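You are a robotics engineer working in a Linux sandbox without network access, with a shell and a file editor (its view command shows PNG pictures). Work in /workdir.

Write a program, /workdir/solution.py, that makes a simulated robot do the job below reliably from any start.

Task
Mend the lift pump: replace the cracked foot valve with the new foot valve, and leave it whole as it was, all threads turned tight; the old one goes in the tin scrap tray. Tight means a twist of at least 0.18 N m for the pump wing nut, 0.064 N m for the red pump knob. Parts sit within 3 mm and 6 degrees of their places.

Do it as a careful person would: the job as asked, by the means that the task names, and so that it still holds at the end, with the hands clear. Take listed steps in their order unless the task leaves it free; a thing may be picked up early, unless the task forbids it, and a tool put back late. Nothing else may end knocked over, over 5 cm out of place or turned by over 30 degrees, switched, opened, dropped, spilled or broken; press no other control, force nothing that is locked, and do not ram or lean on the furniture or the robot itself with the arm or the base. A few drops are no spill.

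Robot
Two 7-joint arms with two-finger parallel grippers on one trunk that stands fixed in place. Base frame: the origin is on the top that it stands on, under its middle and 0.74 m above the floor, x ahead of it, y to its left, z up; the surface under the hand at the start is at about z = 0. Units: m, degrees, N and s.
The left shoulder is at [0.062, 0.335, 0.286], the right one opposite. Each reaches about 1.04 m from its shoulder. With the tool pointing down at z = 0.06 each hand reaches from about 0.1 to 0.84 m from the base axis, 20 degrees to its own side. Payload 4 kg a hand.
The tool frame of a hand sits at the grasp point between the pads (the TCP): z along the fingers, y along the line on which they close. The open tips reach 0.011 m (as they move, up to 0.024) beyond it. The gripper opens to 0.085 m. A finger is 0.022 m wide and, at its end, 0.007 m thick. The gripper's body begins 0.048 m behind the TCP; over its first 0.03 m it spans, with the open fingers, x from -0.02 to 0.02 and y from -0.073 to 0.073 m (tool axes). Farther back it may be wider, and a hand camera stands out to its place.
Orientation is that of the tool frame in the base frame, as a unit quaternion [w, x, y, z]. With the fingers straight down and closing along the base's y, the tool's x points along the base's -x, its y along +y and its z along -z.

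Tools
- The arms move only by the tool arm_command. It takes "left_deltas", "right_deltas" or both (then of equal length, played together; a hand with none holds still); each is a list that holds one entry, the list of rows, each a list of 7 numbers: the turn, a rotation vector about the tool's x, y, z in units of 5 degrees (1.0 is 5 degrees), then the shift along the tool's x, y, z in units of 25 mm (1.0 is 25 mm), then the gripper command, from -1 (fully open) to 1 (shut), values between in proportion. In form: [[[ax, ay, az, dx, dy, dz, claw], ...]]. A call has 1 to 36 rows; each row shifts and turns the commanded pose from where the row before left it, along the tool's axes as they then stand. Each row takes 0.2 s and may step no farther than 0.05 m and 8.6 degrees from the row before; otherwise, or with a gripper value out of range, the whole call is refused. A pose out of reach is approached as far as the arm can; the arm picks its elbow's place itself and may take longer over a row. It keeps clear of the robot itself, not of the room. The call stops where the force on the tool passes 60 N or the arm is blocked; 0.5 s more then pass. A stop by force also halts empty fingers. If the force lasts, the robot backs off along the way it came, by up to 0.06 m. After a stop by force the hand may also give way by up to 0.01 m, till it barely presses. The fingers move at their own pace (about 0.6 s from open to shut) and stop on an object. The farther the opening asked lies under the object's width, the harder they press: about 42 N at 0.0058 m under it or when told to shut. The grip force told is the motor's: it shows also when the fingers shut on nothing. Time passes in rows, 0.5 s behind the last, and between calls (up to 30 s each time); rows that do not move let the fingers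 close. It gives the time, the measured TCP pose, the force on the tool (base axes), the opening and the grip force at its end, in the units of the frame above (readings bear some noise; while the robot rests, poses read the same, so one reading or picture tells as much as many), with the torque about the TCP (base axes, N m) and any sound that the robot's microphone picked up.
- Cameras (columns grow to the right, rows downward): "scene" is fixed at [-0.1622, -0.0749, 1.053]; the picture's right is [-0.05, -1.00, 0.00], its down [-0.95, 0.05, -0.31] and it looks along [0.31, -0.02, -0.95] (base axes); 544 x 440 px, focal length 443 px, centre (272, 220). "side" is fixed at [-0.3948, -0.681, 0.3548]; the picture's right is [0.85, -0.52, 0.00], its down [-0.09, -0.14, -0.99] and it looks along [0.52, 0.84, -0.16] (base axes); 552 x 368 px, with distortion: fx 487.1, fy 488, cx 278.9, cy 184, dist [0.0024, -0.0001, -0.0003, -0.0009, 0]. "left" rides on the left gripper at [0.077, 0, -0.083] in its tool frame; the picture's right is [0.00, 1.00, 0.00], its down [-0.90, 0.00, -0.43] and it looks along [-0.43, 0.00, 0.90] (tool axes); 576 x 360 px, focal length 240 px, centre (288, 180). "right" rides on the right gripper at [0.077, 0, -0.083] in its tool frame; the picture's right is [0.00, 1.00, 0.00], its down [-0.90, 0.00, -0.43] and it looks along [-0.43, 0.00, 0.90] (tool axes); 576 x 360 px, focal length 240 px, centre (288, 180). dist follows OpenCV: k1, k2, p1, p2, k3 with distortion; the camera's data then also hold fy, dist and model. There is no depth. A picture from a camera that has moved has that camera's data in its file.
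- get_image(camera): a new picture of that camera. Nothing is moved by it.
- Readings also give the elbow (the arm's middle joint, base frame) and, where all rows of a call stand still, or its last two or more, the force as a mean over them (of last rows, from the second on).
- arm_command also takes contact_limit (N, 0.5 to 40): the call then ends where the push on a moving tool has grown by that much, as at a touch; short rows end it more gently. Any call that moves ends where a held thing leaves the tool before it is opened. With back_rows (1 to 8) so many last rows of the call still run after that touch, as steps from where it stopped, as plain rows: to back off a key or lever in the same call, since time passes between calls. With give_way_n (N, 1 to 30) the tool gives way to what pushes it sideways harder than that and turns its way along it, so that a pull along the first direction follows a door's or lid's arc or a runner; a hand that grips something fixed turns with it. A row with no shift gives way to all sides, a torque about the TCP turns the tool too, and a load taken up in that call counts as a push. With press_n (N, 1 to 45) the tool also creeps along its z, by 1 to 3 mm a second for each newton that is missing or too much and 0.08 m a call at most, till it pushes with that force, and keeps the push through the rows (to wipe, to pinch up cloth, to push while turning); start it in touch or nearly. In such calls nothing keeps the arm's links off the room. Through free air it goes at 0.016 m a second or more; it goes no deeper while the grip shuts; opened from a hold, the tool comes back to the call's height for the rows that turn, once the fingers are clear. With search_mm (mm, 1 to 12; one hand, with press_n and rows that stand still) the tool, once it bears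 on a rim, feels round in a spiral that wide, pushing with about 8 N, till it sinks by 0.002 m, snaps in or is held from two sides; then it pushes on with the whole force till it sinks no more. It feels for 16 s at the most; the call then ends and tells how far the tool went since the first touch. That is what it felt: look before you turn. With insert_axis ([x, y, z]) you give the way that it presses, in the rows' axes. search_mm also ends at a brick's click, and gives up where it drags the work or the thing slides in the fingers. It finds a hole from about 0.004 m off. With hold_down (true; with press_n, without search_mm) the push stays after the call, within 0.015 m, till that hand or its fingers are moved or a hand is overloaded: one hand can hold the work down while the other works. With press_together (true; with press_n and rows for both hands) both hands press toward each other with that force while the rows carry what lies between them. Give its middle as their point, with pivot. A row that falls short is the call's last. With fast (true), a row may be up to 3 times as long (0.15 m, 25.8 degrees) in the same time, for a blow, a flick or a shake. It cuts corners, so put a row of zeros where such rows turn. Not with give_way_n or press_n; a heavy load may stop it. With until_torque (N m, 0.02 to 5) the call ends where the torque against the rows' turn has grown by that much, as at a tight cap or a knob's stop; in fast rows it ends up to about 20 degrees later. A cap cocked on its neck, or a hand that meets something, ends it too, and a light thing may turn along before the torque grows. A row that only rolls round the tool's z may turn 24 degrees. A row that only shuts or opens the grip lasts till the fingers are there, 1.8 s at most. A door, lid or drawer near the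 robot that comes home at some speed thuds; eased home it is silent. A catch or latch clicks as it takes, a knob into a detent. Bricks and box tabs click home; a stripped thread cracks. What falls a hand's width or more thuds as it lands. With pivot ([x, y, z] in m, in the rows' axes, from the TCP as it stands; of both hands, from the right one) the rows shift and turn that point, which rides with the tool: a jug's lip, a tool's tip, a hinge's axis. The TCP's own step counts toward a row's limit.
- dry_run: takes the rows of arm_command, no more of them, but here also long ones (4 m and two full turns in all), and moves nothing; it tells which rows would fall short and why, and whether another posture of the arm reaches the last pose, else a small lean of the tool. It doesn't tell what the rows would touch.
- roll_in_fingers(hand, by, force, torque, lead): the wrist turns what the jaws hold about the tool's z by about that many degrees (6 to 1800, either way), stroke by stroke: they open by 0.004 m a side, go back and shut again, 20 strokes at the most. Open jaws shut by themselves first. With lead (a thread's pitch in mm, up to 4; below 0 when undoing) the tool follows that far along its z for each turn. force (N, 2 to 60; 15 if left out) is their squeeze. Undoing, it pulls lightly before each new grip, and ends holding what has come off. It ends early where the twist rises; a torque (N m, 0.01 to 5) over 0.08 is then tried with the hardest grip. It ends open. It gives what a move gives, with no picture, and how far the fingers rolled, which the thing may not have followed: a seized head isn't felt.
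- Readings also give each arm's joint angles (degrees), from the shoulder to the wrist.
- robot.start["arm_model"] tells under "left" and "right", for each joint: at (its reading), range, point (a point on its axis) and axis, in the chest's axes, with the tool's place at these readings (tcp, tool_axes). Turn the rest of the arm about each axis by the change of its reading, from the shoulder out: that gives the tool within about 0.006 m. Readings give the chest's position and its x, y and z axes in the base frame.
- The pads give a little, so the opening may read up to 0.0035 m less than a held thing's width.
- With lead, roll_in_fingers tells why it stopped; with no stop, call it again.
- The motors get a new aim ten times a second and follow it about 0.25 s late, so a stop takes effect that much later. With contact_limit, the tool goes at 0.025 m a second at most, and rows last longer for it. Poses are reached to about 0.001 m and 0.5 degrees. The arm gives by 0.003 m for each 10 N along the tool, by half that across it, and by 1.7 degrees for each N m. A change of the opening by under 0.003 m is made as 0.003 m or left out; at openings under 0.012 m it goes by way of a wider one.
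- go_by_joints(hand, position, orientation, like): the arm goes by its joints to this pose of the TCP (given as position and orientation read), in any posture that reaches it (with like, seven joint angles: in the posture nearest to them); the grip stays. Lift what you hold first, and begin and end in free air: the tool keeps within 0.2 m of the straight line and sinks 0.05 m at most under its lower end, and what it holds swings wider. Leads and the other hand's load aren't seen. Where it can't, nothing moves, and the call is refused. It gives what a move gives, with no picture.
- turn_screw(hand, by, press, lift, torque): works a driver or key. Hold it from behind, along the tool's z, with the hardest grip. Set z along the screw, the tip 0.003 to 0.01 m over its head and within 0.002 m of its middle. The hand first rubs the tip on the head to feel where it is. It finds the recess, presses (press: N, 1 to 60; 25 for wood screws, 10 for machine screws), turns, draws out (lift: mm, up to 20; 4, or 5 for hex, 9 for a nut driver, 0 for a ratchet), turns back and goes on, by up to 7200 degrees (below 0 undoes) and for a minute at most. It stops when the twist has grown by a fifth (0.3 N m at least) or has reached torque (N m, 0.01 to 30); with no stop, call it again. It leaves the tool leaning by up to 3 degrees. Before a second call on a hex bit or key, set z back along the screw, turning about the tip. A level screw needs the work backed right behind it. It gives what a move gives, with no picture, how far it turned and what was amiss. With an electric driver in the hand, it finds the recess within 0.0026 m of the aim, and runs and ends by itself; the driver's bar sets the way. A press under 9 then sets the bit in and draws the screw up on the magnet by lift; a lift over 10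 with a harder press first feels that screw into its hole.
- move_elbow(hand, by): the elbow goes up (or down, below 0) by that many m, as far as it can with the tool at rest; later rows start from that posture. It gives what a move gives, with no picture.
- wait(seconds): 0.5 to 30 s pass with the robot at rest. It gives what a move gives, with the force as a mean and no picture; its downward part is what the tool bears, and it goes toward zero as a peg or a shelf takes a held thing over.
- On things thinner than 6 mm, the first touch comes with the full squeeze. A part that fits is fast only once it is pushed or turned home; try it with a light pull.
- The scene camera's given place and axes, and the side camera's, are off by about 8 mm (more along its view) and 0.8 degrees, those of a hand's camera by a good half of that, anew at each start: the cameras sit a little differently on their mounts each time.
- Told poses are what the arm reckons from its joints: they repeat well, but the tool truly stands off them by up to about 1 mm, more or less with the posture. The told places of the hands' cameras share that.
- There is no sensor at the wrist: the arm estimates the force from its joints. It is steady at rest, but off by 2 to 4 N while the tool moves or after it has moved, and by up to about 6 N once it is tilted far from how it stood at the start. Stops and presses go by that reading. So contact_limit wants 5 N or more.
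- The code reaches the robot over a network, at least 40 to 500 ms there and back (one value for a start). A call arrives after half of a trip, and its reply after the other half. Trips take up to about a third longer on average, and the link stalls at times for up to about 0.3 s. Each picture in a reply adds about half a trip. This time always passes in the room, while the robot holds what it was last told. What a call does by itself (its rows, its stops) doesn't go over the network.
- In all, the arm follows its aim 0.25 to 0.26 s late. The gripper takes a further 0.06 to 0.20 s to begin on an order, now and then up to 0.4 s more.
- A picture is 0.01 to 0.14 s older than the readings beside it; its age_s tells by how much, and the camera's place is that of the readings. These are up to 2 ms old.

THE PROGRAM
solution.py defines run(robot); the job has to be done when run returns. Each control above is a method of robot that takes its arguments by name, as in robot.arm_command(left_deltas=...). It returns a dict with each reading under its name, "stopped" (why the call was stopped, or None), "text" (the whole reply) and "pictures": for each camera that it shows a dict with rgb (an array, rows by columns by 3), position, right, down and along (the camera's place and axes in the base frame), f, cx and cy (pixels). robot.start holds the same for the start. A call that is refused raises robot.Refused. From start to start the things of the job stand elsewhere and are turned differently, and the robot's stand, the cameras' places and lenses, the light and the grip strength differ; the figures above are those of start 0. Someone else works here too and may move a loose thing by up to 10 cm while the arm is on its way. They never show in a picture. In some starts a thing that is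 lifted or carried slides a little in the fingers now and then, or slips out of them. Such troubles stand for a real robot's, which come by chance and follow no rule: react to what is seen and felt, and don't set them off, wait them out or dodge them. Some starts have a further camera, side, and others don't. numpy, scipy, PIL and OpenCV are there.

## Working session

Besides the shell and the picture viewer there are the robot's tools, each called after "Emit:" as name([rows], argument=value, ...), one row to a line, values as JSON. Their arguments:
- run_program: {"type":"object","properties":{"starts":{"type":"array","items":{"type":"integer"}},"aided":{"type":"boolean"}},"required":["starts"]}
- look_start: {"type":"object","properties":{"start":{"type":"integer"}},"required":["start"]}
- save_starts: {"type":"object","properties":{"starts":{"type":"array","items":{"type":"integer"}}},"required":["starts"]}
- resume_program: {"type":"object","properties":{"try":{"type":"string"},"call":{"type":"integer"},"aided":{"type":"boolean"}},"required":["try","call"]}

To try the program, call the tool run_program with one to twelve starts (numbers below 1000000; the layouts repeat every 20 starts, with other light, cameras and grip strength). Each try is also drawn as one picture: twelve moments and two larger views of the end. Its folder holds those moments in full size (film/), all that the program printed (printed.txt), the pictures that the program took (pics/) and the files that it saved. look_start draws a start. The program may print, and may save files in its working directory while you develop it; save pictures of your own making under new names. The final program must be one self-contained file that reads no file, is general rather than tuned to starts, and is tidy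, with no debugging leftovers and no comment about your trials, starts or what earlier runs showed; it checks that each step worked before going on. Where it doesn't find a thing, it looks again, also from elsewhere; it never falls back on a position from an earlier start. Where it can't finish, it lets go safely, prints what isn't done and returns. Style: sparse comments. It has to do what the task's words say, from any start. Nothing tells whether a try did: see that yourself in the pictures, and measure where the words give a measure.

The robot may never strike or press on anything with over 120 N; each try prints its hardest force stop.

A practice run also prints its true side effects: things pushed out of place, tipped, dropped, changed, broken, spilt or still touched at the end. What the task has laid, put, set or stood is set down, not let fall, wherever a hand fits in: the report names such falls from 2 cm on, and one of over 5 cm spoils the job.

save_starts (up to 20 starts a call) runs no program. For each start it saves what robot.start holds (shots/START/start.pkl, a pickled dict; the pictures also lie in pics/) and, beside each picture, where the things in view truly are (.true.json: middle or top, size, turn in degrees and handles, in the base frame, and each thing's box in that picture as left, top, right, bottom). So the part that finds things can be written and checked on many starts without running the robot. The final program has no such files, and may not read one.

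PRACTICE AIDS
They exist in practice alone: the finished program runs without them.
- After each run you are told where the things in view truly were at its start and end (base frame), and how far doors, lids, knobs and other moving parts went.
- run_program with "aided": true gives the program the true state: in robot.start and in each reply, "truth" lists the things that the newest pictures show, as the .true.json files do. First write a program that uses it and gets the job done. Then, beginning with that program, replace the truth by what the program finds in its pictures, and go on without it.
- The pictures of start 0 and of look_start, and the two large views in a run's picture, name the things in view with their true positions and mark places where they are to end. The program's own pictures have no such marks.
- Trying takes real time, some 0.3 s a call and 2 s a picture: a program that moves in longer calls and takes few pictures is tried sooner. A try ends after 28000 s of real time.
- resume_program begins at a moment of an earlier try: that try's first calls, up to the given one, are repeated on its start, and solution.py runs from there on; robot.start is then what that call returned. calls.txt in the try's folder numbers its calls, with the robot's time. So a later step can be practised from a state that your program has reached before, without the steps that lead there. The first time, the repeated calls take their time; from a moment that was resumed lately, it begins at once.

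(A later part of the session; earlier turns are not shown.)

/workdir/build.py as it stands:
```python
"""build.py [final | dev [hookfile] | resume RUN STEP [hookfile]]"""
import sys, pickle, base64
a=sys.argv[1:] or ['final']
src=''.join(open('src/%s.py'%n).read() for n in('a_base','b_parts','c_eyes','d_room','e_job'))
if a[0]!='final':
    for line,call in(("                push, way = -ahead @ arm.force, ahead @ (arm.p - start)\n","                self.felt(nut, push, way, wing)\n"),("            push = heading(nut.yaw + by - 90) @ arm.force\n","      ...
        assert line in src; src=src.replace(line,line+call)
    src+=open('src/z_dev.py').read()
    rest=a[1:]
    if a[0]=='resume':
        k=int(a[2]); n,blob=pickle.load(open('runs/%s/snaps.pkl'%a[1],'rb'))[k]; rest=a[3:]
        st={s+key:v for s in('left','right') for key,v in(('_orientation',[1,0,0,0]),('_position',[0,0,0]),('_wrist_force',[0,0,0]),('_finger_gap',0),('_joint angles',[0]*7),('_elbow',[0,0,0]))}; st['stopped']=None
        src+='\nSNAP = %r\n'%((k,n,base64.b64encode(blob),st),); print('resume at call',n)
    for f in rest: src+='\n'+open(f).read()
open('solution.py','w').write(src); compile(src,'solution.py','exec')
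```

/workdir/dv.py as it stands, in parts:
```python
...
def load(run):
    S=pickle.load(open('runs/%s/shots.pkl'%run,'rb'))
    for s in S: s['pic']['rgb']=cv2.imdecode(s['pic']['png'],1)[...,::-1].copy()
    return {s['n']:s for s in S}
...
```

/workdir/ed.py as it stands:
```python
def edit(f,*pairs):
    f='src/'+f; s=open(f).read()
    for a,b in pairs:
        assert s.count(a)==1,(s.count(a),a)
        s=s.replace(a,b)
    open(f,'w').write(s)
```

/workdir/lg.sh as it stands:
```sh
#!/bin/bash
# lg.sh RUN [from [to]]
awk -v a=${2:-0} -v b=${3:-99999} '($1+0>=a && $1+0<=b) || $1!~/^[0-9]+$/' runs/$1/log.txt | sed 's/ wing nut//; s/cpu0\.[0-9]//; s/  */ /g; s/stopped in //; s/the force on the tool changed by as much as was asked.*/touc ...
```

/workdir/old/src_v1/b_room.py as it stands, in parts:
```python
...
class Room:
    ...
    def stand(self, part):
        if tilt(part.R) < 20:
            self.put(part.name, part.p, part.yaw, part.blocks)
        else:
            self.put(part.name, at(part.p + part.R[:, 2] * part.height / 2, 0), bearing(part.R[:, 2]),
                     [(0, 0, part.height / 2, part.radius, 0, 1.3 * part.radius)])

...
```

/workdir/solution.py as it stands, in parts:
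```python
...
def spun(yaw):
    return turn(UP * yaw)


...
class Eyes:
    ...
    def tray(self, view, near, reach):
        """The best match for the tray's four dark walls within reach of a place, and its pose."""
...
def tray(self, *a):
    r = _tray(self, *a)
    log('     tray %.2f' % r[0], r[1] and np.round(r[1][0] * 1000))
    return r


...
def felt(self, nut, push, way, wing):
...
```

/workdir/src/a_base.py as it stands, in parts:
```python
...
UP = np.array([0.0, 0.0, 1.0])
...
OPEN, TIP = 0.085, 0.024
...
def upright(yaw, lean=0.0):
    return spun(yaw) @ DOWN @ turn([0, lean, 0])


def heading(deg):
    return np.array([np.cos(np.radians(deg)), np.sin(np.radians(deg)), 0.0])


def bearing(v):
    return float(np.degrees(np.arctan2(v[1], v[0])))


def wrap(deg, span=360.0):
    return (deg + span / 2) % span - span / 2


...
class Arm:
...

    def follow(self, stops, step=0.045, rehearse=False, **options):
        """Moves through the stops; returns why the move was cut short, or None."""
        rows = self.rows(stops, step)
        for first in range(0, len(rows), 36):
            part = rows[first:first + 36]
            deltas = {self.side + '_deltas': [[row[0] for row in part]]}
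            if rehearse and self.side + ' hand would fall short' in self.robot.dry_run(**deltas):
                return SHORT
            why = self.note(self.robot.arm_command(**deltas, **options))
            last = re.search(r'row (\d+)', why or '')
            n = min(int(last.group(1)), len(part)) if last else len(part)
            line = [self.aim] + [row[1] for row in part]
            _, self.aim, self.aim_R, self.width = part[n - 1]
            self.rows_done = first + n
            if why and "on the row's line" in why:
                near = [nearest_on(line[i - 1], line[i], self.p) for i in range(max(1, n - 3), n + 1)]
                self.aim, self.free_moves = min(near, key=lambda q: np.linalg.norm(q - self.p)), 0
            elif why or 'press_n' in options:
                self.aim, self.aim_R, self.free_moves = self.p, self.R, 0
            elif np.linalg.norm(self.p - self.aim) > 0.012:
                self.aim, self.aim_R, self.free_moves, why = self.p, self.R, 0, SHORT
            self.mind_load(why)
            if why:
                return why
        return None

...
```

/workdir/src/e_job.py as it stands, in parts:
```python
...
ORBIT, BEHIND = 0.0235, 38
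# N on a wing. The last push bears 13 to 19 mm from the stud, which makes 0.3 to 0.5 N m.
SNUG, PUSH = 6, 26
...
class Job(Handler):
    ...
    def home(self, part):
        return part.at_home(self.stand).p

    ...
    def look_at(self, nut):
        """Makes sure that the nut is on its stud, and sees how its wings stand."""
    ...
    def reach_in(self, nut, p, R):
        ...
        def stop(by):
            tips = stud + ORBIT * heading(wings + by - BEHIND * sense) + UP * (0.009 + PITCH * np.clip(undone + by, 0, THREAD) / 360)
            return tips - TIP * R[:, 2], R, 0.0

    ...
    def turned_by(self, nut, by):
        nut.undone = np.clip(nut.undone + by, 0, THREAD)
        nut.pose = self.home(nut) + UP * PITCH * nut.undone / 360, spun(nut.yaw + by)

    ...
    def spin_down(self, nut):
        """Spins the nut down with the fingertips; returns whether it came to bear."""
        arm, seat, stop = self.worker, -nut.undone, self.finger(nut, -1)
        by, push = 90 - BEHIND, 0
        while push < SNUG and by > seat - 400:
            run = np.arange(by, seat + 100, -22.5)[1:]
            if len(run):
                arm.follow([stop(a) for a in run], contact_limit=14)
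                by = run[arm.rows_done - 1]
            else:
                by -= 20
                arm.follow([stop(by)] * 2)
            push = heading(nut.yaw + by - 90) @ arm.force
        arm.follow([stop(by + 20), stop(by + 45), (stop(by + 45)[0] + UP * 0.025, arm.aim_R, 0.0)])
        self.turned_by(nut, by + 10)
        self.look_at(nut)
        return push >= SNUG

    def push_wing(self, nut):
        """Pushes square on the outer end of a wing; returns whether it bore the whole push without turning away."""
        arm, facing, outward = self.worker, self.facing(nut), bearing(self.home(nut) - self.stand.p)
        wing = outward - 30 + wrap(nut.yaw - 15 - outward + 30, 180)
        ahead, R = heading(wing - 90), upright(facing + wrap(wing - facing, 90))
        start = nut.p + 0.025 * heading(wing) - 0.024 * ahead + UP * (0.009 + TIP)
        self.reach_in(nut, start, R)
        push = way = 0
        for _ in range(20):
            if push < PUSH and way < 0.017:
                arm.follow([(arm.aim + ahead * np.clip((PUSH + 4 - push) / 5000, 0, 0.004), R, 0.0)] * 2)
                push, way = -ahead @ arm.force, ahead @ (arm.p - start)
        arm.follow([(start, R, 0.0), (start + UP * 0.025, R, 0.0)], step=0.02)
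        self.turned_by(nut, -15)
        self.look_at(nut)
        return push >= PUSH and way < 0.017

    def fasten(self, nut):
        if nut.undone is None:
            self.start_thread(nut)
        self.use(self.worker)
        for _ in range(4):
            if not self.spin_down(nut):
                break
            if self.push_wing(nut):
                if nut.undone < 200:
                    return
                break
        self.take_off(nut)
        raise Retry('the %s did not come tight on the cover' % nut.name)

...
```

```bash
cd /workdir; W=170 ./lg.sh 038_start203 | grep -v "match" | head -120; python3 - <<'EOF'
import pickle
S=pickle.load(open('/workdir/runs/038_start203/shots.pkl','rb'))
for s in S[:4]+S[-2:]:
    print(s['n'],s['tag'],[(o['name'],o['yaw']) for o in s['truth'] if any(k in o['name'] for k in('barrel','knob','plunger'))])
EOF
```

```text
195 0s == step 9 fasten first
198 291s examine 1.0 first [453.8 -30.9 0. ] y89 t0 ERR [-1.2 -0.9 -0. ] dy-0.2 (true y89 t0) | l g34.0 F[-1 1 1] 
201 296s grip first [453.8 -30.9 0. ] y89 t0 ERR [-1.2 -0.9 -0. ] dy-0.2 (true y89 t0) | l g14.8 F[-1 0 1] 
202 297s pull 1.0 first [454.7 -32.1 7.9] y89 t0 ERR [-0.3 -2. 7.9] dy0.2 (true y89 t0) | l g14.8 F[ 0 1 -1] 
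206 302s check_grip first [398.4 89.1 171.8] y-159 t0 ERR [ 0.4 0.1 -0.2] dy1.6 (true y-161 t1) | l g14.8 F[ 0 0 -1] 
208 304s stop: row 1 (left): touch
208 304s lower 0.0023 first [398.3 88.7 150.3] y-160 t0 ERR [ 0.3 -0.3 -21.7] dy0.5 (true y-161 t1) | l g14.8 F[-1 1 1] 
209 315s stop: row 3 (left): it sank and bears again, or is held from two sides
209 315s insert 1.0 first [401.4 90.8 147.2] y-160 t1 ERR [ 3.3 1.7 -24.8] dy0.5 (true y-161 t1) | l g14.0 F[0 2 2] 
212 319s pull 0.0 first [400.3 87.9 147. ] y129 t1 ERR [ 2.3 -1. -25. ] dy-69.6 (true y-161 t1) | l g14.0 F[-2 -5 -2] 
214 321s release first [400.3 87.9 148. ] y129 t0 ERR [ 2.3 -1.1 -24. ] dy-69.6 (true y-161 t1) | l g34.4 F[-1 0 -2] 
216 322s examine 1.0 first [398.2 89.6 148. ] y146 t0 ERR [-0.8 -0.4 -0. ] dy-2.2 (true y148 t0) | l g34.4 F[-2 1 0] 
216 322s start_thread first [398.4 89.4 147.8] y146 t0 ERR [-0.6 -0.6 -0.2] dy-2.2 (true y148 t0) | l g34.4 F[-2 1 0] 
222 361s spin 117 push 1.9
223 362s spin 97 push 0.7
224 363s spin 77 push 2.1
225 364s spin 57 push 3.7
226 364s spin 37 push 2.1
227 365s spin 17 push 1.3
228 366s spin -3 push 6.4
231 369s examine 1.0 first [397.4 91.1 142. ] y-127 t0 ERR [-1.6 1.1 0. ] dy11.7 (true y-139 t0) | l g34.0 F[-2 1 0] 
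231 369s spin_down 1.0 first [398. 90.2 142. ] y-127 t0 ERR [-1. 0.2 0. ] dy11.7 (true y-139 t0) | l g34.0 F[-2 1 0] 
237 376s felt push -1.7 way 3.7 lag [-0.4 0.3 0.3] F[-1.4 -1.7 0.4] twist 0.16 tips [24.6 19.3 9.3] true 3 (pump 41)
239 377s felt push -0.9 way 8.2 lag [ 0.2 -0.2 0.1] F[-1. -0.9 0. ] twist 0.13 tips [25.1 14.8 9.1] true 3 (pump 41)
241 378s felt push 0.2 way 11.3 lag [0.4 0.7 0.5] F[1.8 0.2 0.6] twist 0.06 tips [25.4 11.7 9.5] true 3 (pump 41)
243 380s felt push 1.6 way 14.2 lag [1.1 1.8 0.9] F[0.6 1.6 0.8] twist 0.09 tips [25.9 8.8 9.9] true 3 (pump 41)
245 381s felt push 6.0 way 15.1 lag [1.2 4.9 0.9] F[ 2. 6. -1.] twist 0.07 tips [26. 8.1 9.9] true 2 (pump 40)
247 382s felt push 9.9 way 17.0 lag [1.3 7. 1.1] F[ 1.7 9.9 -2.1] twist 0.12 tips [26.2 6.3 10.1] true -3 (pump 35)
249 383s felt push 14.8 way 19.1 lag [1.4 9. 1.1] F[ 3. 14.8 -3.9] twist 0.22 tips [26.3 4.4 10.1] true -7 (pump 31)
252 387s examine 1.0 first [396.1 89.2 142. ] y-148 t0 ERR [-2.9 -0.8 -0. ] dy1.3 (true y-149 t0) | l g34.0 F[-1 0 0] 
252 387s push_wing 0.0 first [397.3 89.2 142. ] y-148 t0 ERR [-1.7 -0.8 0. ] dy1.3 (true y-149 t0) | l g34.0 F[-1 0 0] cpu1.2
256 392s spin 32 push 1.3
257 394s spin 12 push 1.8
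258 394s spin -8 push 8.1
261 397s examine 1.0 first [396.3 89.2 142. ] y-148 t0 ERR [-2.7 -0.8 0. ] dy1.0 (true y-149 t0) | l g34.0 F[-1 0 0] 
261 397s spin_down 1.0 first [397.4 89.2 142. ] y-148 t0 ERR [-1.6 -0.8 0. ] dy1.0 (true y-149 t0) | l g34.0 F[-1 0 0] 
267 404s felt push -0.4 way 4.6 lag [-0.2 -0.6 -0.1] F[-0.1 -0.4 -0.1] twist 0.13 tips [25.9 19.1 8.9] true 14 (pump 31)
269 405s felt push -0.3 way 8.2 lag [-0.4 -0.2 -0.1] F[ 0.4 -0.3 -0.2] twist 0.05 tips [25.6 15.5 8.9] true 14 (pump 31)
271 406s felt push 0.6 way 11.6 lag [-0.4 0.4 0.1] F[ 0.3 0.6 -0.5] twist 0.04 tips [25.6 12.1 9.1] true 14 (pump 31)
273 407s felt push 6.3 way 12.5 lag [-0.1 3.4 0. ] F[-0.3 6.3 -1.2] twist 0.13 tips [25.9 11.3 9. ] true 14 (pump 31)
275 408s felt push 13.6 way 13.0 lag [0.2 6.9 0.1] F[-0.1 13.6 -3.1] twist 0.28 tips [26.2 11. 9.1] true 14 (pump 31)
277 409s felt push 18.0 way 14.3 lag [0.1 9. 0.2] F[-0. 18. -5.] twist 0.26 tips [26.1 9.9 9.2] true 12 (pump 29)
279 410s felt push 20.1 way 15.1 lag [ 0.4 10.6 0.2] F[ 0.4 20.1 -5.9] twist 0.32 tips [26.4 9.2 9.2] true 11 (pump 28)
281 411s felt push 21.8 way 16.1 lag [ 0.3 11.6 0. ] F[ 1.2 21.8 -7.3] twist 0.33 tips [26.3 8.2 9. ] true 9 (pump 26)
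283 412s felt push 23.6 way 16.7 lag [0. 0. 0.] F[-0.1 23.6 -7.7] twist 0.34 tips [26.6 7.6 9.3] true 6 (pump 23)
285 414s felt push 26.0 way 16.5 lag [ 0.1 1.5 -0.1] F[-0.7 26. -9. ] twist 0.46 tips [26.7 7.3 9.2] true 3 (pump 20)
288 417s examine 1.0 first [397. 89.2 142. ] y-162 t0 ERR [-2. -0.8 -0. ] dy-2.3 (true y-160 t0) | l g34.0 F[1 0 0] 
288 417s push_wing 1.0 first [397.7 89.2 142. ] y-162 t0 ERR [-1.3 -0.8 0. ] dy-2.3 (true y-160 t0) | l g34.0 F[1 0 0] cpu1.2
288 417s fasten first [397.7 89.2 142. ] y-162 t0 ERR [-1.3 -0.8 0. ] dy-2.3 (true y-160 t0) | l g34.0 F[1 0 0] cpu4.0
288 417s == step 10 fasten second
291 422s examine 1.0 second [513.8 208.1 -0. ] y-104 t0 ERR [-0.2 -0.9 0. ] dy-0.2 (true y-104 t0) | l g34.0 F[0 1 0] 
294 427s grip second [513.8 208.1 -0. ] y-104 t0 ERR [-0.2 -0.9 0. ] dy-0.2 (true y-104 t0) | l g14.8 F[ 0 1 -1] 
295 428s pull 1.0 second [514.2 208.2 8.3] y-104 t0 ERR [ 0.3 -0.8 8.3] dy-0.2 (true y-104 t0) | l g14.8 F[ 0 1 -1] 
299 432s check_grip second [511.1 88.2 171.9] y-159 t0 ERR [ 0. 0.2 -0.1] dy0.9 (true y-160 t0) | l g14.8 F[0 1 0] 
301 434s stop: row 1 (left): touch
301 434s lower 0.002 second [510.6 88.9 150. ] y-160 t0 ERR [ -0.4 0.9 -22. ] dy-0.4 (true y-160 t0) | l g14.4 F[1 2 0] 
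302 444s stop: row 3 (left): it sank and bears again, or is held from two sides
302 444s insert 1.0 second [510.9 89.5 146.3] y-160 t1 ERR [ -0.3 1.6 -25.7] dy-0.0 (true y-160 t0) | l g14.0 F[ 0 1 -1] 
305 448s pull 0.0 second [510.6 89.4 146.1] y130 t1 ERR [ -0.3 1.6 -25.9] dy-70.1 (true y-160 t0) | l g14.0 F[ 1 0 -1] 
307 450s release second [510.6 89.4 148. ] y130 t0 ERR [ -0.4 1.4 -24. ] dy-70.1 (true y-160 t0) | l g34.4 F[ 0 1 -1] 
309 451s examine 1.0 second [510.6 88.6 148. ] y150 t0 ERR [-0.4 -1.4 -0. ] dy-1.3 (true y151 t0) | l g34.4 F[1 0 0] 
309 451s start_thread second [510.6 88.6 147.8] y150 t0 ERR [-0.4 -1.4 -0.2] dy-1.3 (true y151 t0) | l g34.4 F[1 0 0] 
315 490s spin 117 push -1.0
316 491s spin 97 push -0.4
317 492s spin 77 push 1.0
318 493s spin 57 push 2.7
319 494s spin 37 push 2.5
320 495s spin 17 push 2.8
321 496s spin -3 push 4.6
322 496s spin -23 push 7.5
325 500s examine 1.0 second [510.8 88.8 142. ] y-163 t0 ERR [-0.2 -1.2 -0. ] dy-3.0 (true y-160 t0) | l g34.0 F[-2 0 1] 
325 500s spin_down 1.0 second [510.7 88.7 142. ] y-163 t0 ERR [-0.3 -1.3 0. ] dy-3.0 (true y-160 t0) | l g34.0 F[-2 0 1] 
330 504s felt push 0.3 way 3.6 lag [-0.2 0.3 -0.4] F[ 0.3 0.3 -0.2] twist 0.07 tips [24.9 20.5 8.6] true 18 (pump 20)
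332 505s felt push 1.1 way 7.5 lag [ 0.4 0.5 -0.2] F[0.5 1.1 0.1] twist 0.11 tips [25.6 16.6 8.8] true 18 (pump 20)
334 507s felt push 3.1 way 9.4 lag [ 0.9 2.6 -0.4] F[1.2 3.1 0.4] twist 0.10 tips [26. 14.8 8.6] true 18 (pump 20)
336 508s felt push 7.7 way 10.2 lag [ 1.1 5.8 -0.2] F[-0.1 7.7 1.1] twist 0.17 tips [26.2 14.1 8.8] true 18 (pump 20)
338 509s felt push 12.7 way 11.6 lag [ 1.6 8.4 -0.3] F[-0.6 12.7 1.6] twist 0.31 tips [26.7 12.8 8.7] true 14 (pump 16)
340 510s felt push 15.3 way 12.9 lag [ 1.8 10.6 -0.2] F[ 0.2 15.3 1.7] twist 0.41 tips [26.9 11.6 8.8] true 12 (pump 14)
342 511s felt push 17.8 way 13.9 lag [0. 0. 0.] F[-0.6 17.8 1.6] twist 0.41 tips [27.3 10.6 9. ] true 9 (pump 11)
344 512s felt push 20.0 way 14.8 lag [ 0.2 1.5 -0.3] F[-1. 20. 2.2] twist 0.37 tips [27.6 9.5 8.7] true 6 (pump 8)
346 513s felt push 23.0 way 15.0 lag [ 0.2 3.3 -0.3] F[-1.8 23. 2.9] twist 0.41 tips [27.6 9.3 8.7] true 4 (pump 6)
348 514s felt push 24.2 way 15.6 lag [ 0. 4.1 -0.2] F[-2.3 24.2 3.6] twist 0.42 tips [27.4 8.8 8.7] true 2 (pump 4)
350 515s felt push 25.5 way 16.0 lag [ 0.1 4.9 -0.2] F[-2.4 25.5 3.6] twist 0.44 tips [27.5 8.4 8.7] true 1 (pump 3)
352 516s felt push 25.7 way 16.2 lag [ 0.2 5.6 -0.2] F[-2.6 25.7 3.6] twist 0.45 tips [27.5 8.2 8.7] true -0 (pump 2)
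354 518s felt push 26.8 way 16.5 lag [ 0.3 6.2 -0.2] F[-2.6 26.8 4. ] twist 0.47 tips [27.6 8. 8.7] true -1 (pump 1)
357 521s examine 1.0 second [511. 89. 142.] y177 t0 ERR [-0. -1. -0.] dy-3.5 (true y-179 t0) | l g34.0 F[-1 2 -1] 
357 521s push_wing 1.0 second [510.7 88.8 142. ] y177 t0 ERR [-0.3 -1.2 0. ] dy-3.5 (true y-179 t0) | l g34.0 F[-1 2 -1] cpu1.0
357 521s fasten second [510.7 88.8 142. ] y177 t0 ERR [-0.3 -1.2 0. ] dy-3.5 (true y-179 t0) | l g34.0 F[-1 2 -1] cpu1.8
357 521s == step 11 <lambda>
359 524s REPUSH
361 526s examine 1.0 first [396.6 89.5 142. ] y-162 t0 ERR [-2.4 -0.5 0. ] dy-2.4 (true y-160 t0) | l g34.0 F[-1 1 0] 
366 532s felt push -0.5 way 4.4 lag [-0.1 -0.4 -0.3] F[ 1.5 -0.5 -0.3] twist 0.02 tips [26. 19.4 8.7] true 17 (pump 20)
368 533s felt push -0.2 way 8.5 lag [-0.4 -0.5 -0.6] F[ 0.6 -0.2 -0.7] twist 0.13 tips [25.7 15.3 8.4] true 17 (pump 20)
370 534s felt push 2.2 way 11.4 lag [ 0.7 0.6 -0.7] F[ 1.4 2.2 -0.8] twist 0.11 tips [26.7 12.5 8.3] true 17 (pump 20)
372 535s felt push 7.7 way 12.3 lag [ 0.7 3.7 -0.6] F[ 0.7 7.7 -1.8] twist 0.16 tips [26.7 11.8 8.4] true 17 (pump 20)
374 536s felt push 13.1 way 13.0 lag [ 0.7 7. -0.8] F[ 0.6 13.1 -3.1] twist 0.26 tips [26.7 11.2 8.2] true 17 (pump 20)
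376 537s felt push 1.3 way 23.3 lag [ 3.1 0.1 -1.7] F[ 3.9 1.3 -0.9] twist 0.22 tips [29.2 0.5 7.3] true 16 (pump 19)
379 540s examine 1.0 first [396.3 89.1 142. ] y-163 t0 ERR [-2.7 -0.9 -0. ] dy-2.3 (true y-161 t0) | l g34.0 F[-1 0 0] 
379 540s push_wing 0.0 first [397.4 89.2 142. ] y-163 t0 ERR [-1.6 -0.8 0. ] dy-2.3 (true y-161 t0) | l g34.0 F[-1 0 0] 
379 540s REPUSH
381 542s examine 1.0 second [510.9 88.8 142. ] y178 t0 ERR [-0.1 -1.2 0. ] dy-3.3 (true y-179 t0) | l g34.0 F[-1 0 1] 
386 547s felt push 0.3 way 3.9 lag [0. 0.1 0.2] F[-1. 0.3 0.3] twist 0.06 tips [25.1 20.2 9.2] true 18 (pump 1)
388 548s felt push 1.3 way 6.9 lag [0.2 1.1 0.3] F[-0.6 1.3 0.7] twist 0.14 tips [25.3 17.2 9.3] true 18 (pump 1)
390 549s felt push 3.8 way 9.3 lag [0.5 2.7 0.7] F[-0.8 3.8 2.8] twist 0.14 tips [25.7 14.9 9.7] true 18 (pump 1)
392 550s felt push 8.5 way 9.7 lag [0.7 6.3 0.7] F[-1.5 8.5 3.4] twist 0.24 tips [25.8 14.7 9.7] true 18 (pump 1)
394 551s felt push 12.8 way 10.1 lag [0.7 9.9 0.7] F[-1.8 12.8 3.9] twist 0.34 tips [25.8 14.4 9.7] true 18 (pump 1)
396 552s felt push 16.6 way 10.4 lag [0. 0. 0.] F[-2. 16.6 4.3] twist 0.41 tips [25.8 14.2 9.7] true 18 (pump 1)
398 553s felt push 20.0 way 10.6 lag [ 0.1 2.5 -0.1] F[-2.8 20. 3.1] twist 0.48 tips [25.9 13.7 9.6] true 18 (pump 1)
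400 554s felt push 22.2 way 11.0 lag [ 0.3 4.2 -0.1] F[-4.8 22.2 4.4] twist 0.43 tips [25.9 13.3 9.6] true 17 (pump 0)
402 555s felt push 23.8 way 11.2 lag [ 0.3 5.6 -0.1] F[-3.7 23.8 4.3] twist 0.45 tips [26. 13.2 9.6] true 17 (pump 0)
404 556s felt push 24.9 way 11.5 lag [ 0.4 6.5 -0.1] F[-4.4 24.9 4.7] twist 0.46 tips [26.1 12.9 9.6] true 17 (pump 0)
406 558s felt push 25.3 way 11.9 lag [ 0.4 7.1 -0. ] F[-2.3 25.3 4.4] twist 0.45 tips [26.1 12.5 9.7] true 16 (pump -1)
408 559s felt push 26.2 way 12.2 lag [ 0.4 7.7 -0. ] F[-3.2 26.2 4.5] twist 0.49 tips [26.1 12.2 9.7] true 16 (pump -1)
411 561s examine 1.0 second [510.9 89. 142. ] y175 t0 ERR [-0.1 -1. -0. ] dy-4.1 (true y179 t0) | l g34.0 F[0 0 0] 
411 561s push_wing 1.0 second [510.7 88.8 142. ] y175 t0 ERR [-0.3 -1.2 0. ] dy-4.1 (true y179 t0) | l g34.0 F[0 0 0] 
198 examine first wing nut [('pump barrel', 178.0), ('pump plunger', 179.0), ('red pump knob', 179.0)]
206 check_grip first wing nut [('pump barrel', 178.0), ('pump plunger', 179.0), ('red pump knob', 179.0)]
216 examine first wing nut [('pump barrel', 178.0), ('pump plunger', 179.0), ('red pump knob', 179.0)]
231 examine first wing nut [('pump barrel', 178.0), ('pump plunger', 179.0), ('red pump knob', 179.0)]
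408 felt [('pump barrel', -170.0), ('pump plunger', -129.0), ('red pump knob', -93.0)]
411 examine second wing nut [('pump barrel', -170.0), ('pump plunger', -129.0), ('red pump knob', -93.0)]
```

```bash
cd /workdir; python3 - <<'EOF'
import pickle, numpy as np
S=pickle.load(open('/workdir/runs/038_start203/shots.pkl','rb'))
last=None
for s in S:
    v=[(o['name'][-7:],o['yaw'],o['centre'][:2]) for o in s['truth'] if any(k in o['name'] for k in('barrel','knob','plunger','cover'))]
    k=[x[:2] for x in v]
    if k!=last: print(s['n'],s['tag'],v)
    last=k
EOF
ls runs/038_start203/film; cat runs/038_start203/calls.txt | sed -n 215,240p | tr '\n' ';'
```

```text
198 examine first wing nut [(' barrel', 178.0, [0.455, 0.109]), ('plunger', 179.0, [0.455, 0.09]), ('p cover', 179.0, [0.456, 0.09]), ('mp knob', 179.0, [0.455, 0.09])]
381 examine second wing nut [(' barrel', -170.0, [0.451, 0.108]), ('plunger', -129.0, [0.455, 0.089]), ('p cover', 179.0, [0.456, 0.09]), ('mp knob', -93.0, [0.455, 0.089])]
00_0s.png
01_29s.png
02_63s.png
03_87s.png
04_118s.png
05_153s.png
06_192s.png
07_240s.png
08_297s.png
09_380s.png
10_483s.png
11_565s.png
215 321.9 s arm_command;216 322.0 s get_image;217 323.9 s arm_command;218 324.6 s arm_command;219 325.8 s arm_command;220 339.6 s arm_command;221 353.4 s arm_command;222 360.6 s arm_command;223 361.6 s arm_command;224 362.6 s arm_command;225 363.5 s arm_command;226 364.5 s arm_command;227 365.4 s arm_command;228 366.4 s arm_command;229 367.6 s arm_command;230 369.4 s arm_command;231 369.5 s get_image;232 370.0 s dry_run;233 373.4 s arm_command;234 374.1 s arm_command;235 375.3 s arm_command;236 376.3 s arm_command;237 376.4 s get_image;238 377.4 s arm_command;239 377.5 s get_image;240 378.5 s arm_command;
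```

```bash
cd /workdir; cat > /tmp/e.py <<'EOF'
from ed import edit
edit('a_base.py',
("def follow(self, stops, step=0.045, rehearse=False, **options):","def follow(self, stops, step=0.045, rehearse=False, lag=0.012, **options):"),
("elif np.linalg.norm(self.p - self.aim) > 0.012:","elif np.linalg.norm(self.p - self.aim) > lag:"))
s=open('src/e_job.py').read()
a=s.index('    def push_wing(self, nut):'); b=s.index('    def fasten(self')
new='''    def push_wing(self, nut):
        """Pushes square on the outer half of a wing; returns whether it bore the whole push without turning away."""
        arm, facing, outward = self.worker, self.facing(nut), bearing(self.home(nut) - self.stand.p)
        wing = outward - 30 + wrap(nut.yaw - 18 - outward + 30, 180)
        ahead, R = heading(wing - 90), upright(facing + wrap(wing - facing, 90))
        start = self.home(nut) + 0.022 * heading(wing) - 0.025 * ahead + UP * (0.009 + TIP)
        self.reach_in(nut, start, R)
        push = way = 0
        while push < PUSH and way < 0.021 and ahead @ (arm.aim - start) < 0.05:
            if arm.follow([(arm.aim + ahead * np.clip((PUSH + 3 - push) / 3000, 0.0015, 0.005), R, 0.0)] * 2, lag=0.035):
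                break
            push, way = -ahead @ arm.force, ahead @ (arm.p - start)
        back = arm.p - 0.003 * ahead
        arm.follow([(back, R, 0.0), (back, R, 0.0), (back + UP * 0.025, R, 0.0)], step=0.02)
        self.turned_by(nut, -18)
        self.look_at(nut)
        return push >= PUSH and way < 0.021

'''
open('src/e_job.py','w').write(s[:a]+new+s[b:])
edit('e_job.py',
("arm.follow([stop(by)] * 2)","arm.follow([stop(by)] * 2, lag=0.035)"),
("The last push bears 13 to 19 mm from the stud, which makes 0.3 to 0.5 N m.","The last push bears 11 to 19 mm from the stud, which makes 0.28 to 0.5 N m."))
s=open('build.py').read()
s=s.replace('''("                push, way = -ahead @ arm.force, ahead @ (arm.p - start)\\n","                self.felt(''','''("            push, way = -ahead @ arm.force, ahead @ (arm.p - start)\\n","            self.felt(''')
open('build.py','w').write(s)
EOF
PYTHONPATH=/workdir python3 /tmp/e.py
cat > hook_tight.py <<'EOF'
SHOOT = True
_start = Job.start_thread
def _st(self, nut):
    """start the thread at other angles, so that the wings end up standing in other ways"""
    _start(self, nut)
_push = Job.push_wing
EOF
cat > hook_phase.py <<'EOF'
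SHOOT = True
EOF
grep -n "yaw + 20" src/e_job.py; python3 build.py dev hook_phase.py; grep -c "self.felt" solution.py
```

```text
539:        R = spun(yaw + 20 - arm.yaw + nut.yaw)
1
```

```bash
cd /workdir; python3 build.py dev hook_phase.py; python3 - <<'EOF'
s=open('/workdir/solution.py').read()
s=s.replace("R = spun(yaw + 20 - arm.yaw + nut.yaw)","R = spun(yaw + (42, 5)[(int(self.tray.p[1] * 50) + (nut is self.nuts[0])) % 2] - arm.yaw + nut.yaw)")
open('/workdir/solution.py','w').write(s)
EOF
```

```text
(no output)
```

Emit:
run_program(starts=[202,203,207,208,210,213], aided=true)

```text
start 202: the program ran to its end; ended at 526 s after 287 calls; force stops 0; side effects: none; picture: runs/039_start202/film.png
truly, at the start (base frame, m): new foot valve middle [0.287, -0.381, 0.011], turned 31.0 degrees; pump barrel middle [0.19, 0.005, 0.075], turned -90.0 degrees; pump plunger middle [0.21, 0.005, 0.119], turned -90.0 degrees; pump cover middle [0.21, 0.005, 0.142], turned -90.0 degrees; pump wing nut middle [0.21, 0.061, 0.153], turned -90.0 degrees; pump wing nut middle [0.21, -0.051, 0.153], turned -90.0 degrees; red pump knob middle [0.21, 0.005, 0.195], turned -90.0 degrees; tin scrap tray top [0.115, 0.208, 0.004], turned -97.0 degrees; leaflet middle [0.529, -0.124, 0.133], turned -94.0 degrees
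truly, at the end (base frame, m): new foot valve middle [0.21, 0.006, 0.041], turned 106.0 degrees; pump barrel middle [0.19, 0.004, 0.075], turned -92.0 degrees; pump plunger middle [0.21, 0.005, 0.119], turned -92.0 degrees; pump cover middle [0.211, 0.006, 0.142], turned -90.0 degrees; pump wing nut middle [0.21, 0.061, 0.153], turned -65.0 degrees; pump wing nut middle [0.21, -0.051, 0.153], turned -94.0 degrees; red pump knob middle [0.211, 0.006, 0.195], turned -92.0 degrees; cracked foot valve middle [0.118, 0.207, 0.015], turned 120.0 degrees; tin scrap tray top [0.115, 0.208, 0.004], turned -97.0 degrees; leaflet middle [0.529, -0.124, 0.133], turned -94.0 degrees
The pump is mended.

start 203: the program ran to its end; ended at 515 s after 341 calls; force stops 0; side effects: none; picture: runs/039_start203/film.png
truly, at the start (base frame, m): new foot valve middle [0.241, 0.221, 0.011], turned 2.0 degrees; pump barrel middle [0.455, 0.11, 0.075], turned -180.0 degrees; pump plunger middle [0.455, 0.09, 0.119], turned 180.0 degrees; white rod guide middle [0.455, 0.09, 0.123], turned 180.0 degrees; pump cover middle [0.455, 0.09, 0.142], turned -180.0 degrees; pump wing nut middle [0.511, 0.09, 0.153], turned -180.0 degrees; pump wing nut middle [0.399, 0.09, 0.153], turned -180.0 degrees; red pump knob middle [0.455, 0.09, 0.195], turned 180.0 degrees; tin scrap tray top [0.675, 0.172, 0.004], turned -170.0 degrees; leaflet middle [0.524, -0.305, 0.133], turned -174.0 degrees
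truly, at the end (base frame, m): new foot valve middle [0.455, 0.09, 0.041], turned -72.0 degrees; pump barrel middle [0.454, 0.11, 0.075], turned 178.0 degrees; pump plunger middle [0.455, 0.09, 0.119], turned 178.0 degrees; pump cover middle [0.456, 0.089, 0.142], turned 180.0 degrees; pump wing nut middle [0.511, 0.09, 0.153], turned -157.0 degrees; pump wing nut middle [0.399, 0.09, 0.153], turned 161.0 degrees; red pump knob middle [0.456, 0.089, 0.195], turned 178.0 degrees; cracked foot valve middle [0.675, 0.17, 0.015], turned -180.0 degrees; tin scrap tray top [0.675, 0.172, 0.004], turned -170.0 degrees
Trying again: the new valve slipped out
The pump is mended.

start 207: the program ran to its end; ended at 606 s after 317 calls; force stops 0; side effects: none; picture: runs/039_start207/film.png
truly, at the start (base frame, m): new foot valve middle [0.543, 0.237, 0.011], turned -44.0 degrees; pump barrel middle [0.455, 0.11, 0.075], turned -180.0 degrees; pump plunger middle [0.455, 0.09, 0.119], turned 180.0 degrees; white rod guide middle [0.455, 0.09, 0.123], turned 180.0 degrees; pump cover middle [0.455, 0.09, 0.142], turned -180.0 degrees; pump wing nut middle [0.511, 0.09, 0.153], turned -180.0 degrees; pump wing nut middle [0.399, 0.09, 0.153], turned -180.0 degrees; red pump knob middle [0.455, 0.09, 0.195], turned 180.0 degrees; tin scrap tray top [0.634, 0.019, 0.004], turned 171.0 degrees; leaflet middle [0.47, -0.231, 0.133], turned 178.0 degrees; tin scrap tray middle [0.634, 0.019, 0.012], turned 171.0 degrees
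truly, at the end (base frame, m): new foot valve middle [0.455, 0.091, 0.041], turned -26.0 degrees; pump barrel middle [0.455, 0.11, 0.075], turned 177.0 degrees; pump plunger middle [0.455, 0.09, 0.119], turned 177.0 degrees; white rod guide middle [0.455, 0.089, 0.123], turned 178.0 degrees; pump cover middle [0.456, 0.089, 0.142], turned 180.0 degrees; pump wing nut middle [0.511, 0.09, 0.153], turned -166.0 degrees; pump wing nut middle [0.399, 0.09, 0.153], turned 161.0 degrees; red pump knob middle [0.457, 0.088, 0.195], turned 177.0 degrees; cracked foot valve middle [0.631, 0.013, 0.015], turned 180.0 degrees; tin scrap tray top [0.634, 0.019, 0.004], turned 171.0 degrees
Trying again: the barrel is not in its place
The pump is mended.

start 208: the program ran to its end; ended at 479 s after 308 calls; force stops 0; side effects: none; picture: runs/039_start208/film.png
truly, at the start (base frame, m): new foot valve middle [0.23, -0.228, 0.011], turned -1.0 degrees; pump barrel middle [0.24, 0.155, 0.075], turned -90.0 degrees; pump plunger middle [0.26, 0.155, 0.119], turned -90.0 degrees; pump cover middle [0.26, 0.155, 0.142], turned -90.0 degrees; pump wing nut middle [0.26, 0.211, 0.153], turned -90.0 degrees; pump wing nut middle [0.26, 0.099, 0.153], turned -90.0 degrees; red pump knob middle [0.26, 0.155, 0.195], turned -90.0 degrees; tin scrap tray top [0.271, 0.398, 0.004], turned -69.0 degrees; leaflet middle [0.561, 0.188, 0.133], turned -84.0 degrees; tin scrap tray middle [0.271, 0.398, 0.012], turned -69.0 degrees
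truly, at the end (base frame, m): new foot valve middle [0.26, 0.154, 0.041], turned 111.0 degrees; pump barrel middle [0.24, 0.156, 0.075], turned -95.0 degrees; pump plunger middle [0.26, 0.155, 0.119], turned -98.0 degrees; pump cover middle [0.261, 0.156, 0.142], turned -90.0 degrees; pump wing nut middle [0.26, 0.211, 0.153], turned -75.0 degrees; pump wing nut middle [0.26, 0.099, 0.153], turned -109.0 degrees; red pump knob middle [0.261, 0.156, 0.195], turned -98.0 degrees; cracked foot valve middle [0.279, 0.399, 0.015], turned -135.0 degrees; tin scrap tray top [0.271, 0.398, 0.004], turned -69.0 degrees
The pump is mended.

start 210: the program ran to its end; ended at 544 s after 350 calls; force stops 0; side effects: none; picture: runs/039_start210/film.png
truly, at the start (base frame, m): new foot valve middle [0.328, -0.032, 0.011], turned 100.0 degrees; pump barrel middle [0.355, 0.11, 0.075], turned -180.0 degrees; pump plunger middle [0.355, 0.09, 0.119], turned 180.0 degrees; pump cover middle [0.355, 0.09, 0.142], turned -180.0 degrees; pump wing nut middle [0.411, 0.09, 0.153], turned -180.0 degrees; pump wing nut middle [0.299, 0.09, 0.153], turned -180.0 degrees; red pump knob middle [0.355, 0.09, 0.195], turned 180.0 degrees; tin scrap tray top [0.563, 0.173, 0.004], turned -161.0 degrees; leaflet middle [0.409, -0.248, 0.133], turned -170.0 degrees
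truly, at the end (base frame, m): new foot valve middle [0.355, 0.089, 0.041], turned 10.0 degrees; pump barrel middle [0.354, 0.11, 0.075], turned 179.0 degrees; pump plunger middle [0.355, 0.09, 0.119], turned 178.0 degrees; white rod guide middle [0.355, 0.09, 0.123], turned 179.0 degrees; pump cover middle [0.356, 0.089, 0.142], turned -180.0 degrees; pump wing nut middle [0.411, 0.09, 0.153], turned -135.0 degrees; pump wing nut middle [0.299, 0.09, 0.153], turned -17.0 degrees; red pump knob middle [0.357, 0.089, 0.195], turned 178.0 degrees; cracked foot valve middle [0.561, 0.172, 0.015], turned 165.0 degrees; tin scrap tray top [0.563, 0.173, 0.004], turned -161.0 degrees; leaflet middle [0.409, -0.248, 0.133], turned -170.0 degrees
Trying again: the new valve slipped out
Trying again: the new valve slipped out
The pump is mended.

start 213: the program ran to its end; ended at 615 s after 337 calls; force stops 0; side effects: none; picture: runs/039_start213/film.png
truly, at the start (base frame, m): new foot valve middle [0.243, -0.303, 0.011], turned 83.0 degrees; pump barrel middle [0.19, 0.055, 0.075], turned -90.0 degrees; pump plunger middle [0.21, 0.055, 0.119], turned -90.0 degrees; pump cover middle [0.21, 0.055, 0.142], turned -90.0 degrees; pump wing nut middle [0.21, 0.111, 0.153], turned -90.0 degrees; pump wing nut middle [0.21, -0.001, 0.153], turned -90.0 degrees; red pump knob middle [0.21, 0.055, 0.195], turned -90.0 degrees; tin scrap tray top [0.255, 0.273, 0.004], turned -98.0 degrees; leaflet middle [0.512, -0.072, 0.133], turned -84.0 degrees; tin scrap tray middle [0.255, 0.273, 0.012], turned -98.0 degrees
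truly, at the end (base frame, m): new foot valve middle [0.21, 0.054, 0.041], turned 162.0 degrees; pump barrel middle [0.191, 0.057, 0.075], turned -91.0 degrees; pump plunger middle [0.211, 0.056, 0.119], turned -93.0 degrees; white rod guide middle [0.21, 0.055, 0.123], turned -91.0 degrees; pump cover middle [0.21, 0.055, 0.142], turned -90.0 degrees; pump wing nut middle [0.21, 0.111, 0.153], turned -108.0 degrees; pump wing nut middle [0.21, -0.001, 0.153], turned -73.0 degrees; red pump knob middle [0.21, 0.054, 0.195], turned -93.0 degrees; cracked foot valve middle [0.259, 0.278, 0.015], turned -90.0 degrees; tin scrap tray top [0.255, 0.273, 0.004], turned -98.0 degrees; leaflet middle [0.512, -0.072, 0.133], turned -84.0 degrees
The pump is mended.
```

```bash
cd /workdir; cat > knob.py <<'EOF'
import pickle, sys, glob
for d in sorted(glob.glob('runs/%s*'%sys.argv[1])):
    S=pickle.load(open(d+'/shots.pkl','rb')); last=None; print(d)
    k0=next((i for i,s in enumerate(S) if 'cover_is_down' in s['tag']),0)
    prev=''
    for s in S[k0:]:
        T={o['name']:o for o in s['truth'] if 'centre' in o}
        v=[(n[-6:],T[n]['yaw'],[round(c*1000) for c in T[n]['centre'][:2]]) for n in('pump barrel','red pump knob') if n in T]
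        if v!=last and len(v)==2: print('  ',s['n'],prev,'->',s['tag'],v); last=v
        prev=s['tag']
EOF
python3 knob.py 039
```

```text
runs/039_start202
   162  -> cover_is_down plunger [('barrel', -91.0, [191, 5]), ('p knob', -90.0, [209, 5])]
   167 cover_is_down plunger -> examine plunger [('barrel', -91.0, [191, 5]), ('p knob', -90.0, [210, 5])]
   195 check_grip first wing nut -> examine first wing nut [('barrel', -92.0, [190, 4]), ('p knob', -92.0, [211, 6])]
runs/039_start203
   207  -> cover_is_down plunger [('barrel', 179.0, [454, 110]), ('p knob', -180.0, [454, 90])]
   212 cover_is_down plunger -> examine plunger [('barrel', 179.0, [454, 110]), ('p knob', -180.0, [455, 90])]
   240 check_grip first wing nut -> examine first wing nut [('barrel', 178.0, [454, 110]), ('p knob', 178.0, [457, 89])]
   332 felt -> felt [('barrel', 178.0, [454, 110]), ('p knob', 178.0, [456, 89])]
runs/039_start207
   190  -> cover_is_down plunger [('barrel', 178.0, [455, 110]), ('p knob', 180.0, [454, 91])]
   195 cover_is_down plunger -> examine plunger [('barrel', 178.0, [455, 110]), ('p knob', 179.0, [455, 90])]
   206 examine plunger -> examine first wing nut [('barrel', 178.0, [455, 110]), ('p knob', 179.0, [454, 89])]
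   223 check_grip first wing nut -> examine first wing nut [('barrel', 177.0, [455, 110]), ('p knob', 177.0, [457, 88])]
runs/039_start208
   177  -> cover_is_down plunger [('barrel', -93.0, [241, 155]), ('p knob', -90.0, [260, 155])]
   210 check_grip first wing nut -> examine first wing nut [('barrel', -95.0, [240, 156]), ('p knob', -98.0, [261, 156])]
runs/039_start210
   213  -> cover_is_down plunger [('barrel', -180.0, [355, 109]), ('p knob', 180.0, [354, 89])]
   218 cover_is_down plunger -> examine plunger [('barrel', -180.0, [355, 109]), ('p knob', 180.0, [354, 90])]
   249 check_grip first wing nut -> examine first wing nut [('barrel', 179.0, [354, 110]), ('p knob', 178.0, [357, 89])]
runs/039_start213
   209  -> cover_is_down plunger [('barrel', -89.0, [190, 53]), ('p knob', -90.0, [210, 54])]
   214 cover_is_down plunger -> examine plunger [('barrel', -89.0, [190, 53]), ('p knob', -90.0, [210, 55])]
   225 examine plunger -> examine first wing nut [('barrel', -89.0, [190, 53]), ('p knob', -91.0, [210, 54])]
   297 check_grip second wing nut -> examine second wing nut [('barrel', -91.0, [191, 57]), ('p knob', -93.0, [210, 54])]
```

```bash
cd /workdir; for s in 202 203 207 208 210 213; do echo "--- $s"; grep -h "felt\|push_wing\|spin_down" runs/039_start$s/log.txt | sed 's/  */ /g' | awk '/felt/{ if (!f) first=$0; f=1; l=$0; n++; next} /push_wing/{print "   " first; print "   " l, "n=" n; f=0; n=0; print $1,$3,$5; next}' | cut -c1-150; done
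```

```text
--- 202
   217 408s felt push 1.0 way 5.2 lag [ 0.2 -0.2 -0.7] F[1.1 1. 0.6] twist 0.21 tips [22.1 19.8 8.3] true 18 (pump 6)
   225 414s felt push 26.6 way 8.6 lag [ 1.5 10.3 -0.8] F[ 2.7 26.6 -1.7] twist 0.75 tips [23.4 16.9 8.2] true 8 (pump -4) n=5
228 push_wing 1.0
   270 505s felt push 1.2 way 4.4 lag [-0.2 0.5 0. ] F[-4.4 1.2 1.9] twist 0.14 tips [21.7 20.7 9. ] true 19 (pump 47)
   282 515s felt push 27.2 way 11.0 lag [ 1.3 15.5 -0.2] F[-1.8 27.2 7. ] twist 0.50 tips [23.1 14.6 8.8] true -3 (pump 25) n=7
285 push_wing 1.0
--- 203
   261 406s felt push -0.3 way 5.1 lag [-0.2 -0.1 -0.3] F[ 0.9 -0.3 -0.6] twist 0.13 tips [21.8 19.8 8.7] true 21 (pump 1)
   273 412s felt push 27.3 way 11.7 lag [ 2.2 14.7 -0.4] F[ 2.1 27.3 -2.7] twist 0.54 tips [24.2 13.7 8.6] true 1 (pump -19) n=7
276 push_wing 1.0
   324 501s felt push 2.4 way 4.4 lag [0. 0.6 0.2] F[-2.2 2.4 1.1] twist 0.23 tips [22. 20.5 9.2] true 18 (pump 46)
   336 507s felt push 26.8 way 11.3 lag [ 1.9 15.2 0.3] F[-3.5 26.8 7.5] twist 0.52 tips [23.7 14.4 9.3] true -5 (pump 23) n=7
339 push_wing 1.0
--- 207
   244 470s felt push -1.2 way 4.7 lag [-0.3 0.3 0.3] F[ 1. -1.2 3.1] twist -0.01 tips [21.7 20.3 9.3] true 19 (pump 1)
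   256 480s felt push 26.3 way 11.6 lag [ 1.7 15.2 0.2] F[ 2.4 26.3 -0.3] twist 0.52 tips [23.6 14. 9.3] true -1 (pump -19) n=7
259 push_wing 1.0
   300 587s felt push 1.8 way 4.9 lag [0.5 0.1 0.7] F[1.8 1.8 5. ] twist 0.12 tips [22.3 20.1 9.7] true 21 (pump 34)
   312 597s felt push 26.3 way 10.6 lag [ 1.9 15.3 0.9] F[-3.3 26.3 8.1] twist 0.51 tips [23.6 15. 9.9] true 2 (pump 15) n=7
315 push_wing 1.0
--- 208
   231 371s felt push -0.5 way 4.8 lag [ 0.3 0.2 -0.1] F[-1.6 -0.5 -0.1] twist -0.02 tips [22.4 20.2 8.9] true 19 (pump 1)
   245 379s felt push 27.0 way 11.2 lag [ 2.2 18.4 0.3] F[ 2.7 27. -0.1] twist 0.46 tips [24.3 14.4 9.3] true -1 (pump -19) n=8
248 push_wing 1.0
   289 461s felt push 2.3 way 4.8 lag [0.5 0.2 0.5] F[0.2 2.3 0.4] twist 0.13 tips [22.6 20.3 9.5] true 21 (pump 33)
   303 469s felt push 26.9 way 9.8 lag [ 2.2 18.7 0.5] F[-5. 26.9 4.8] twist 0.45 tips [24.1 15.8 9.5] true 4 (pump 16) n=8
306 push_wing 1.0
--- 210
   270 429s felt push 1.1 way 4.9 lag [0.4 0.1 0.3] F[-1.4 1.1 1.1] twist 0.16 tips [22.3 20.1 9.3] true 22 (pump -2)
   284 438s felt push 27.1 way 17.7 lag [ 4.4 12.5 0.8] F[ 4.2 27.1 11.7] twist 0.59 tips [26.4 8.2 9.7] true 7 (pump -17) n=8
287 push_wing 1.0
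   329 524s felt push -0.3 way 4.5 lag [ 0.3 0.5 -0.1] F[ 0.6 -0.3 1.2] twist -0.02 tips [22.2 20.5 8.9] true 17 (pump 62)
   345 534s felt push 26.1 way 10.5 lag [ 0.9 23.5 -0.2] F[ 7. 26.1 -1.7] twist 0.48 tips [23.1 15.2 8.8] true 0 (pump 45) n=9
348 push_wing 1.0
--- 213
   264 495s felt push 1.8 way 4.6 lag [-0.4 0.4 -0.1] F[-0.1 1.8 -1.8] twist 0.00 tips [21.6 20.5 8.9] true 15 (pump 32)
   274 503s felt push 26.7 way 10.5 lag [ 1.6 11.9 -0.1] F[ 0.3 26.7 -7.5] twist 0.33 tips [23.5 15.1 8.9] true 1 (pump 18) n=6
277 push_wing 1.0
   318 594s felt push 4.0 way 4.2 lag [-0.1 0.8 -0.1] F[ 0. 4. -3.1] twist -0.05 tips [21.9 20.8 8.9] true 21 (pump 1)
   332 605s felt push 27.1 way 9.9 lag [ 1.3 19.3 0.1] F[ 4.5 27.1 -5.8] twist 0.40 tips [23.5 15.6 9.1] true 2 (pump -18) n=8
335 push_wing 1.0
```

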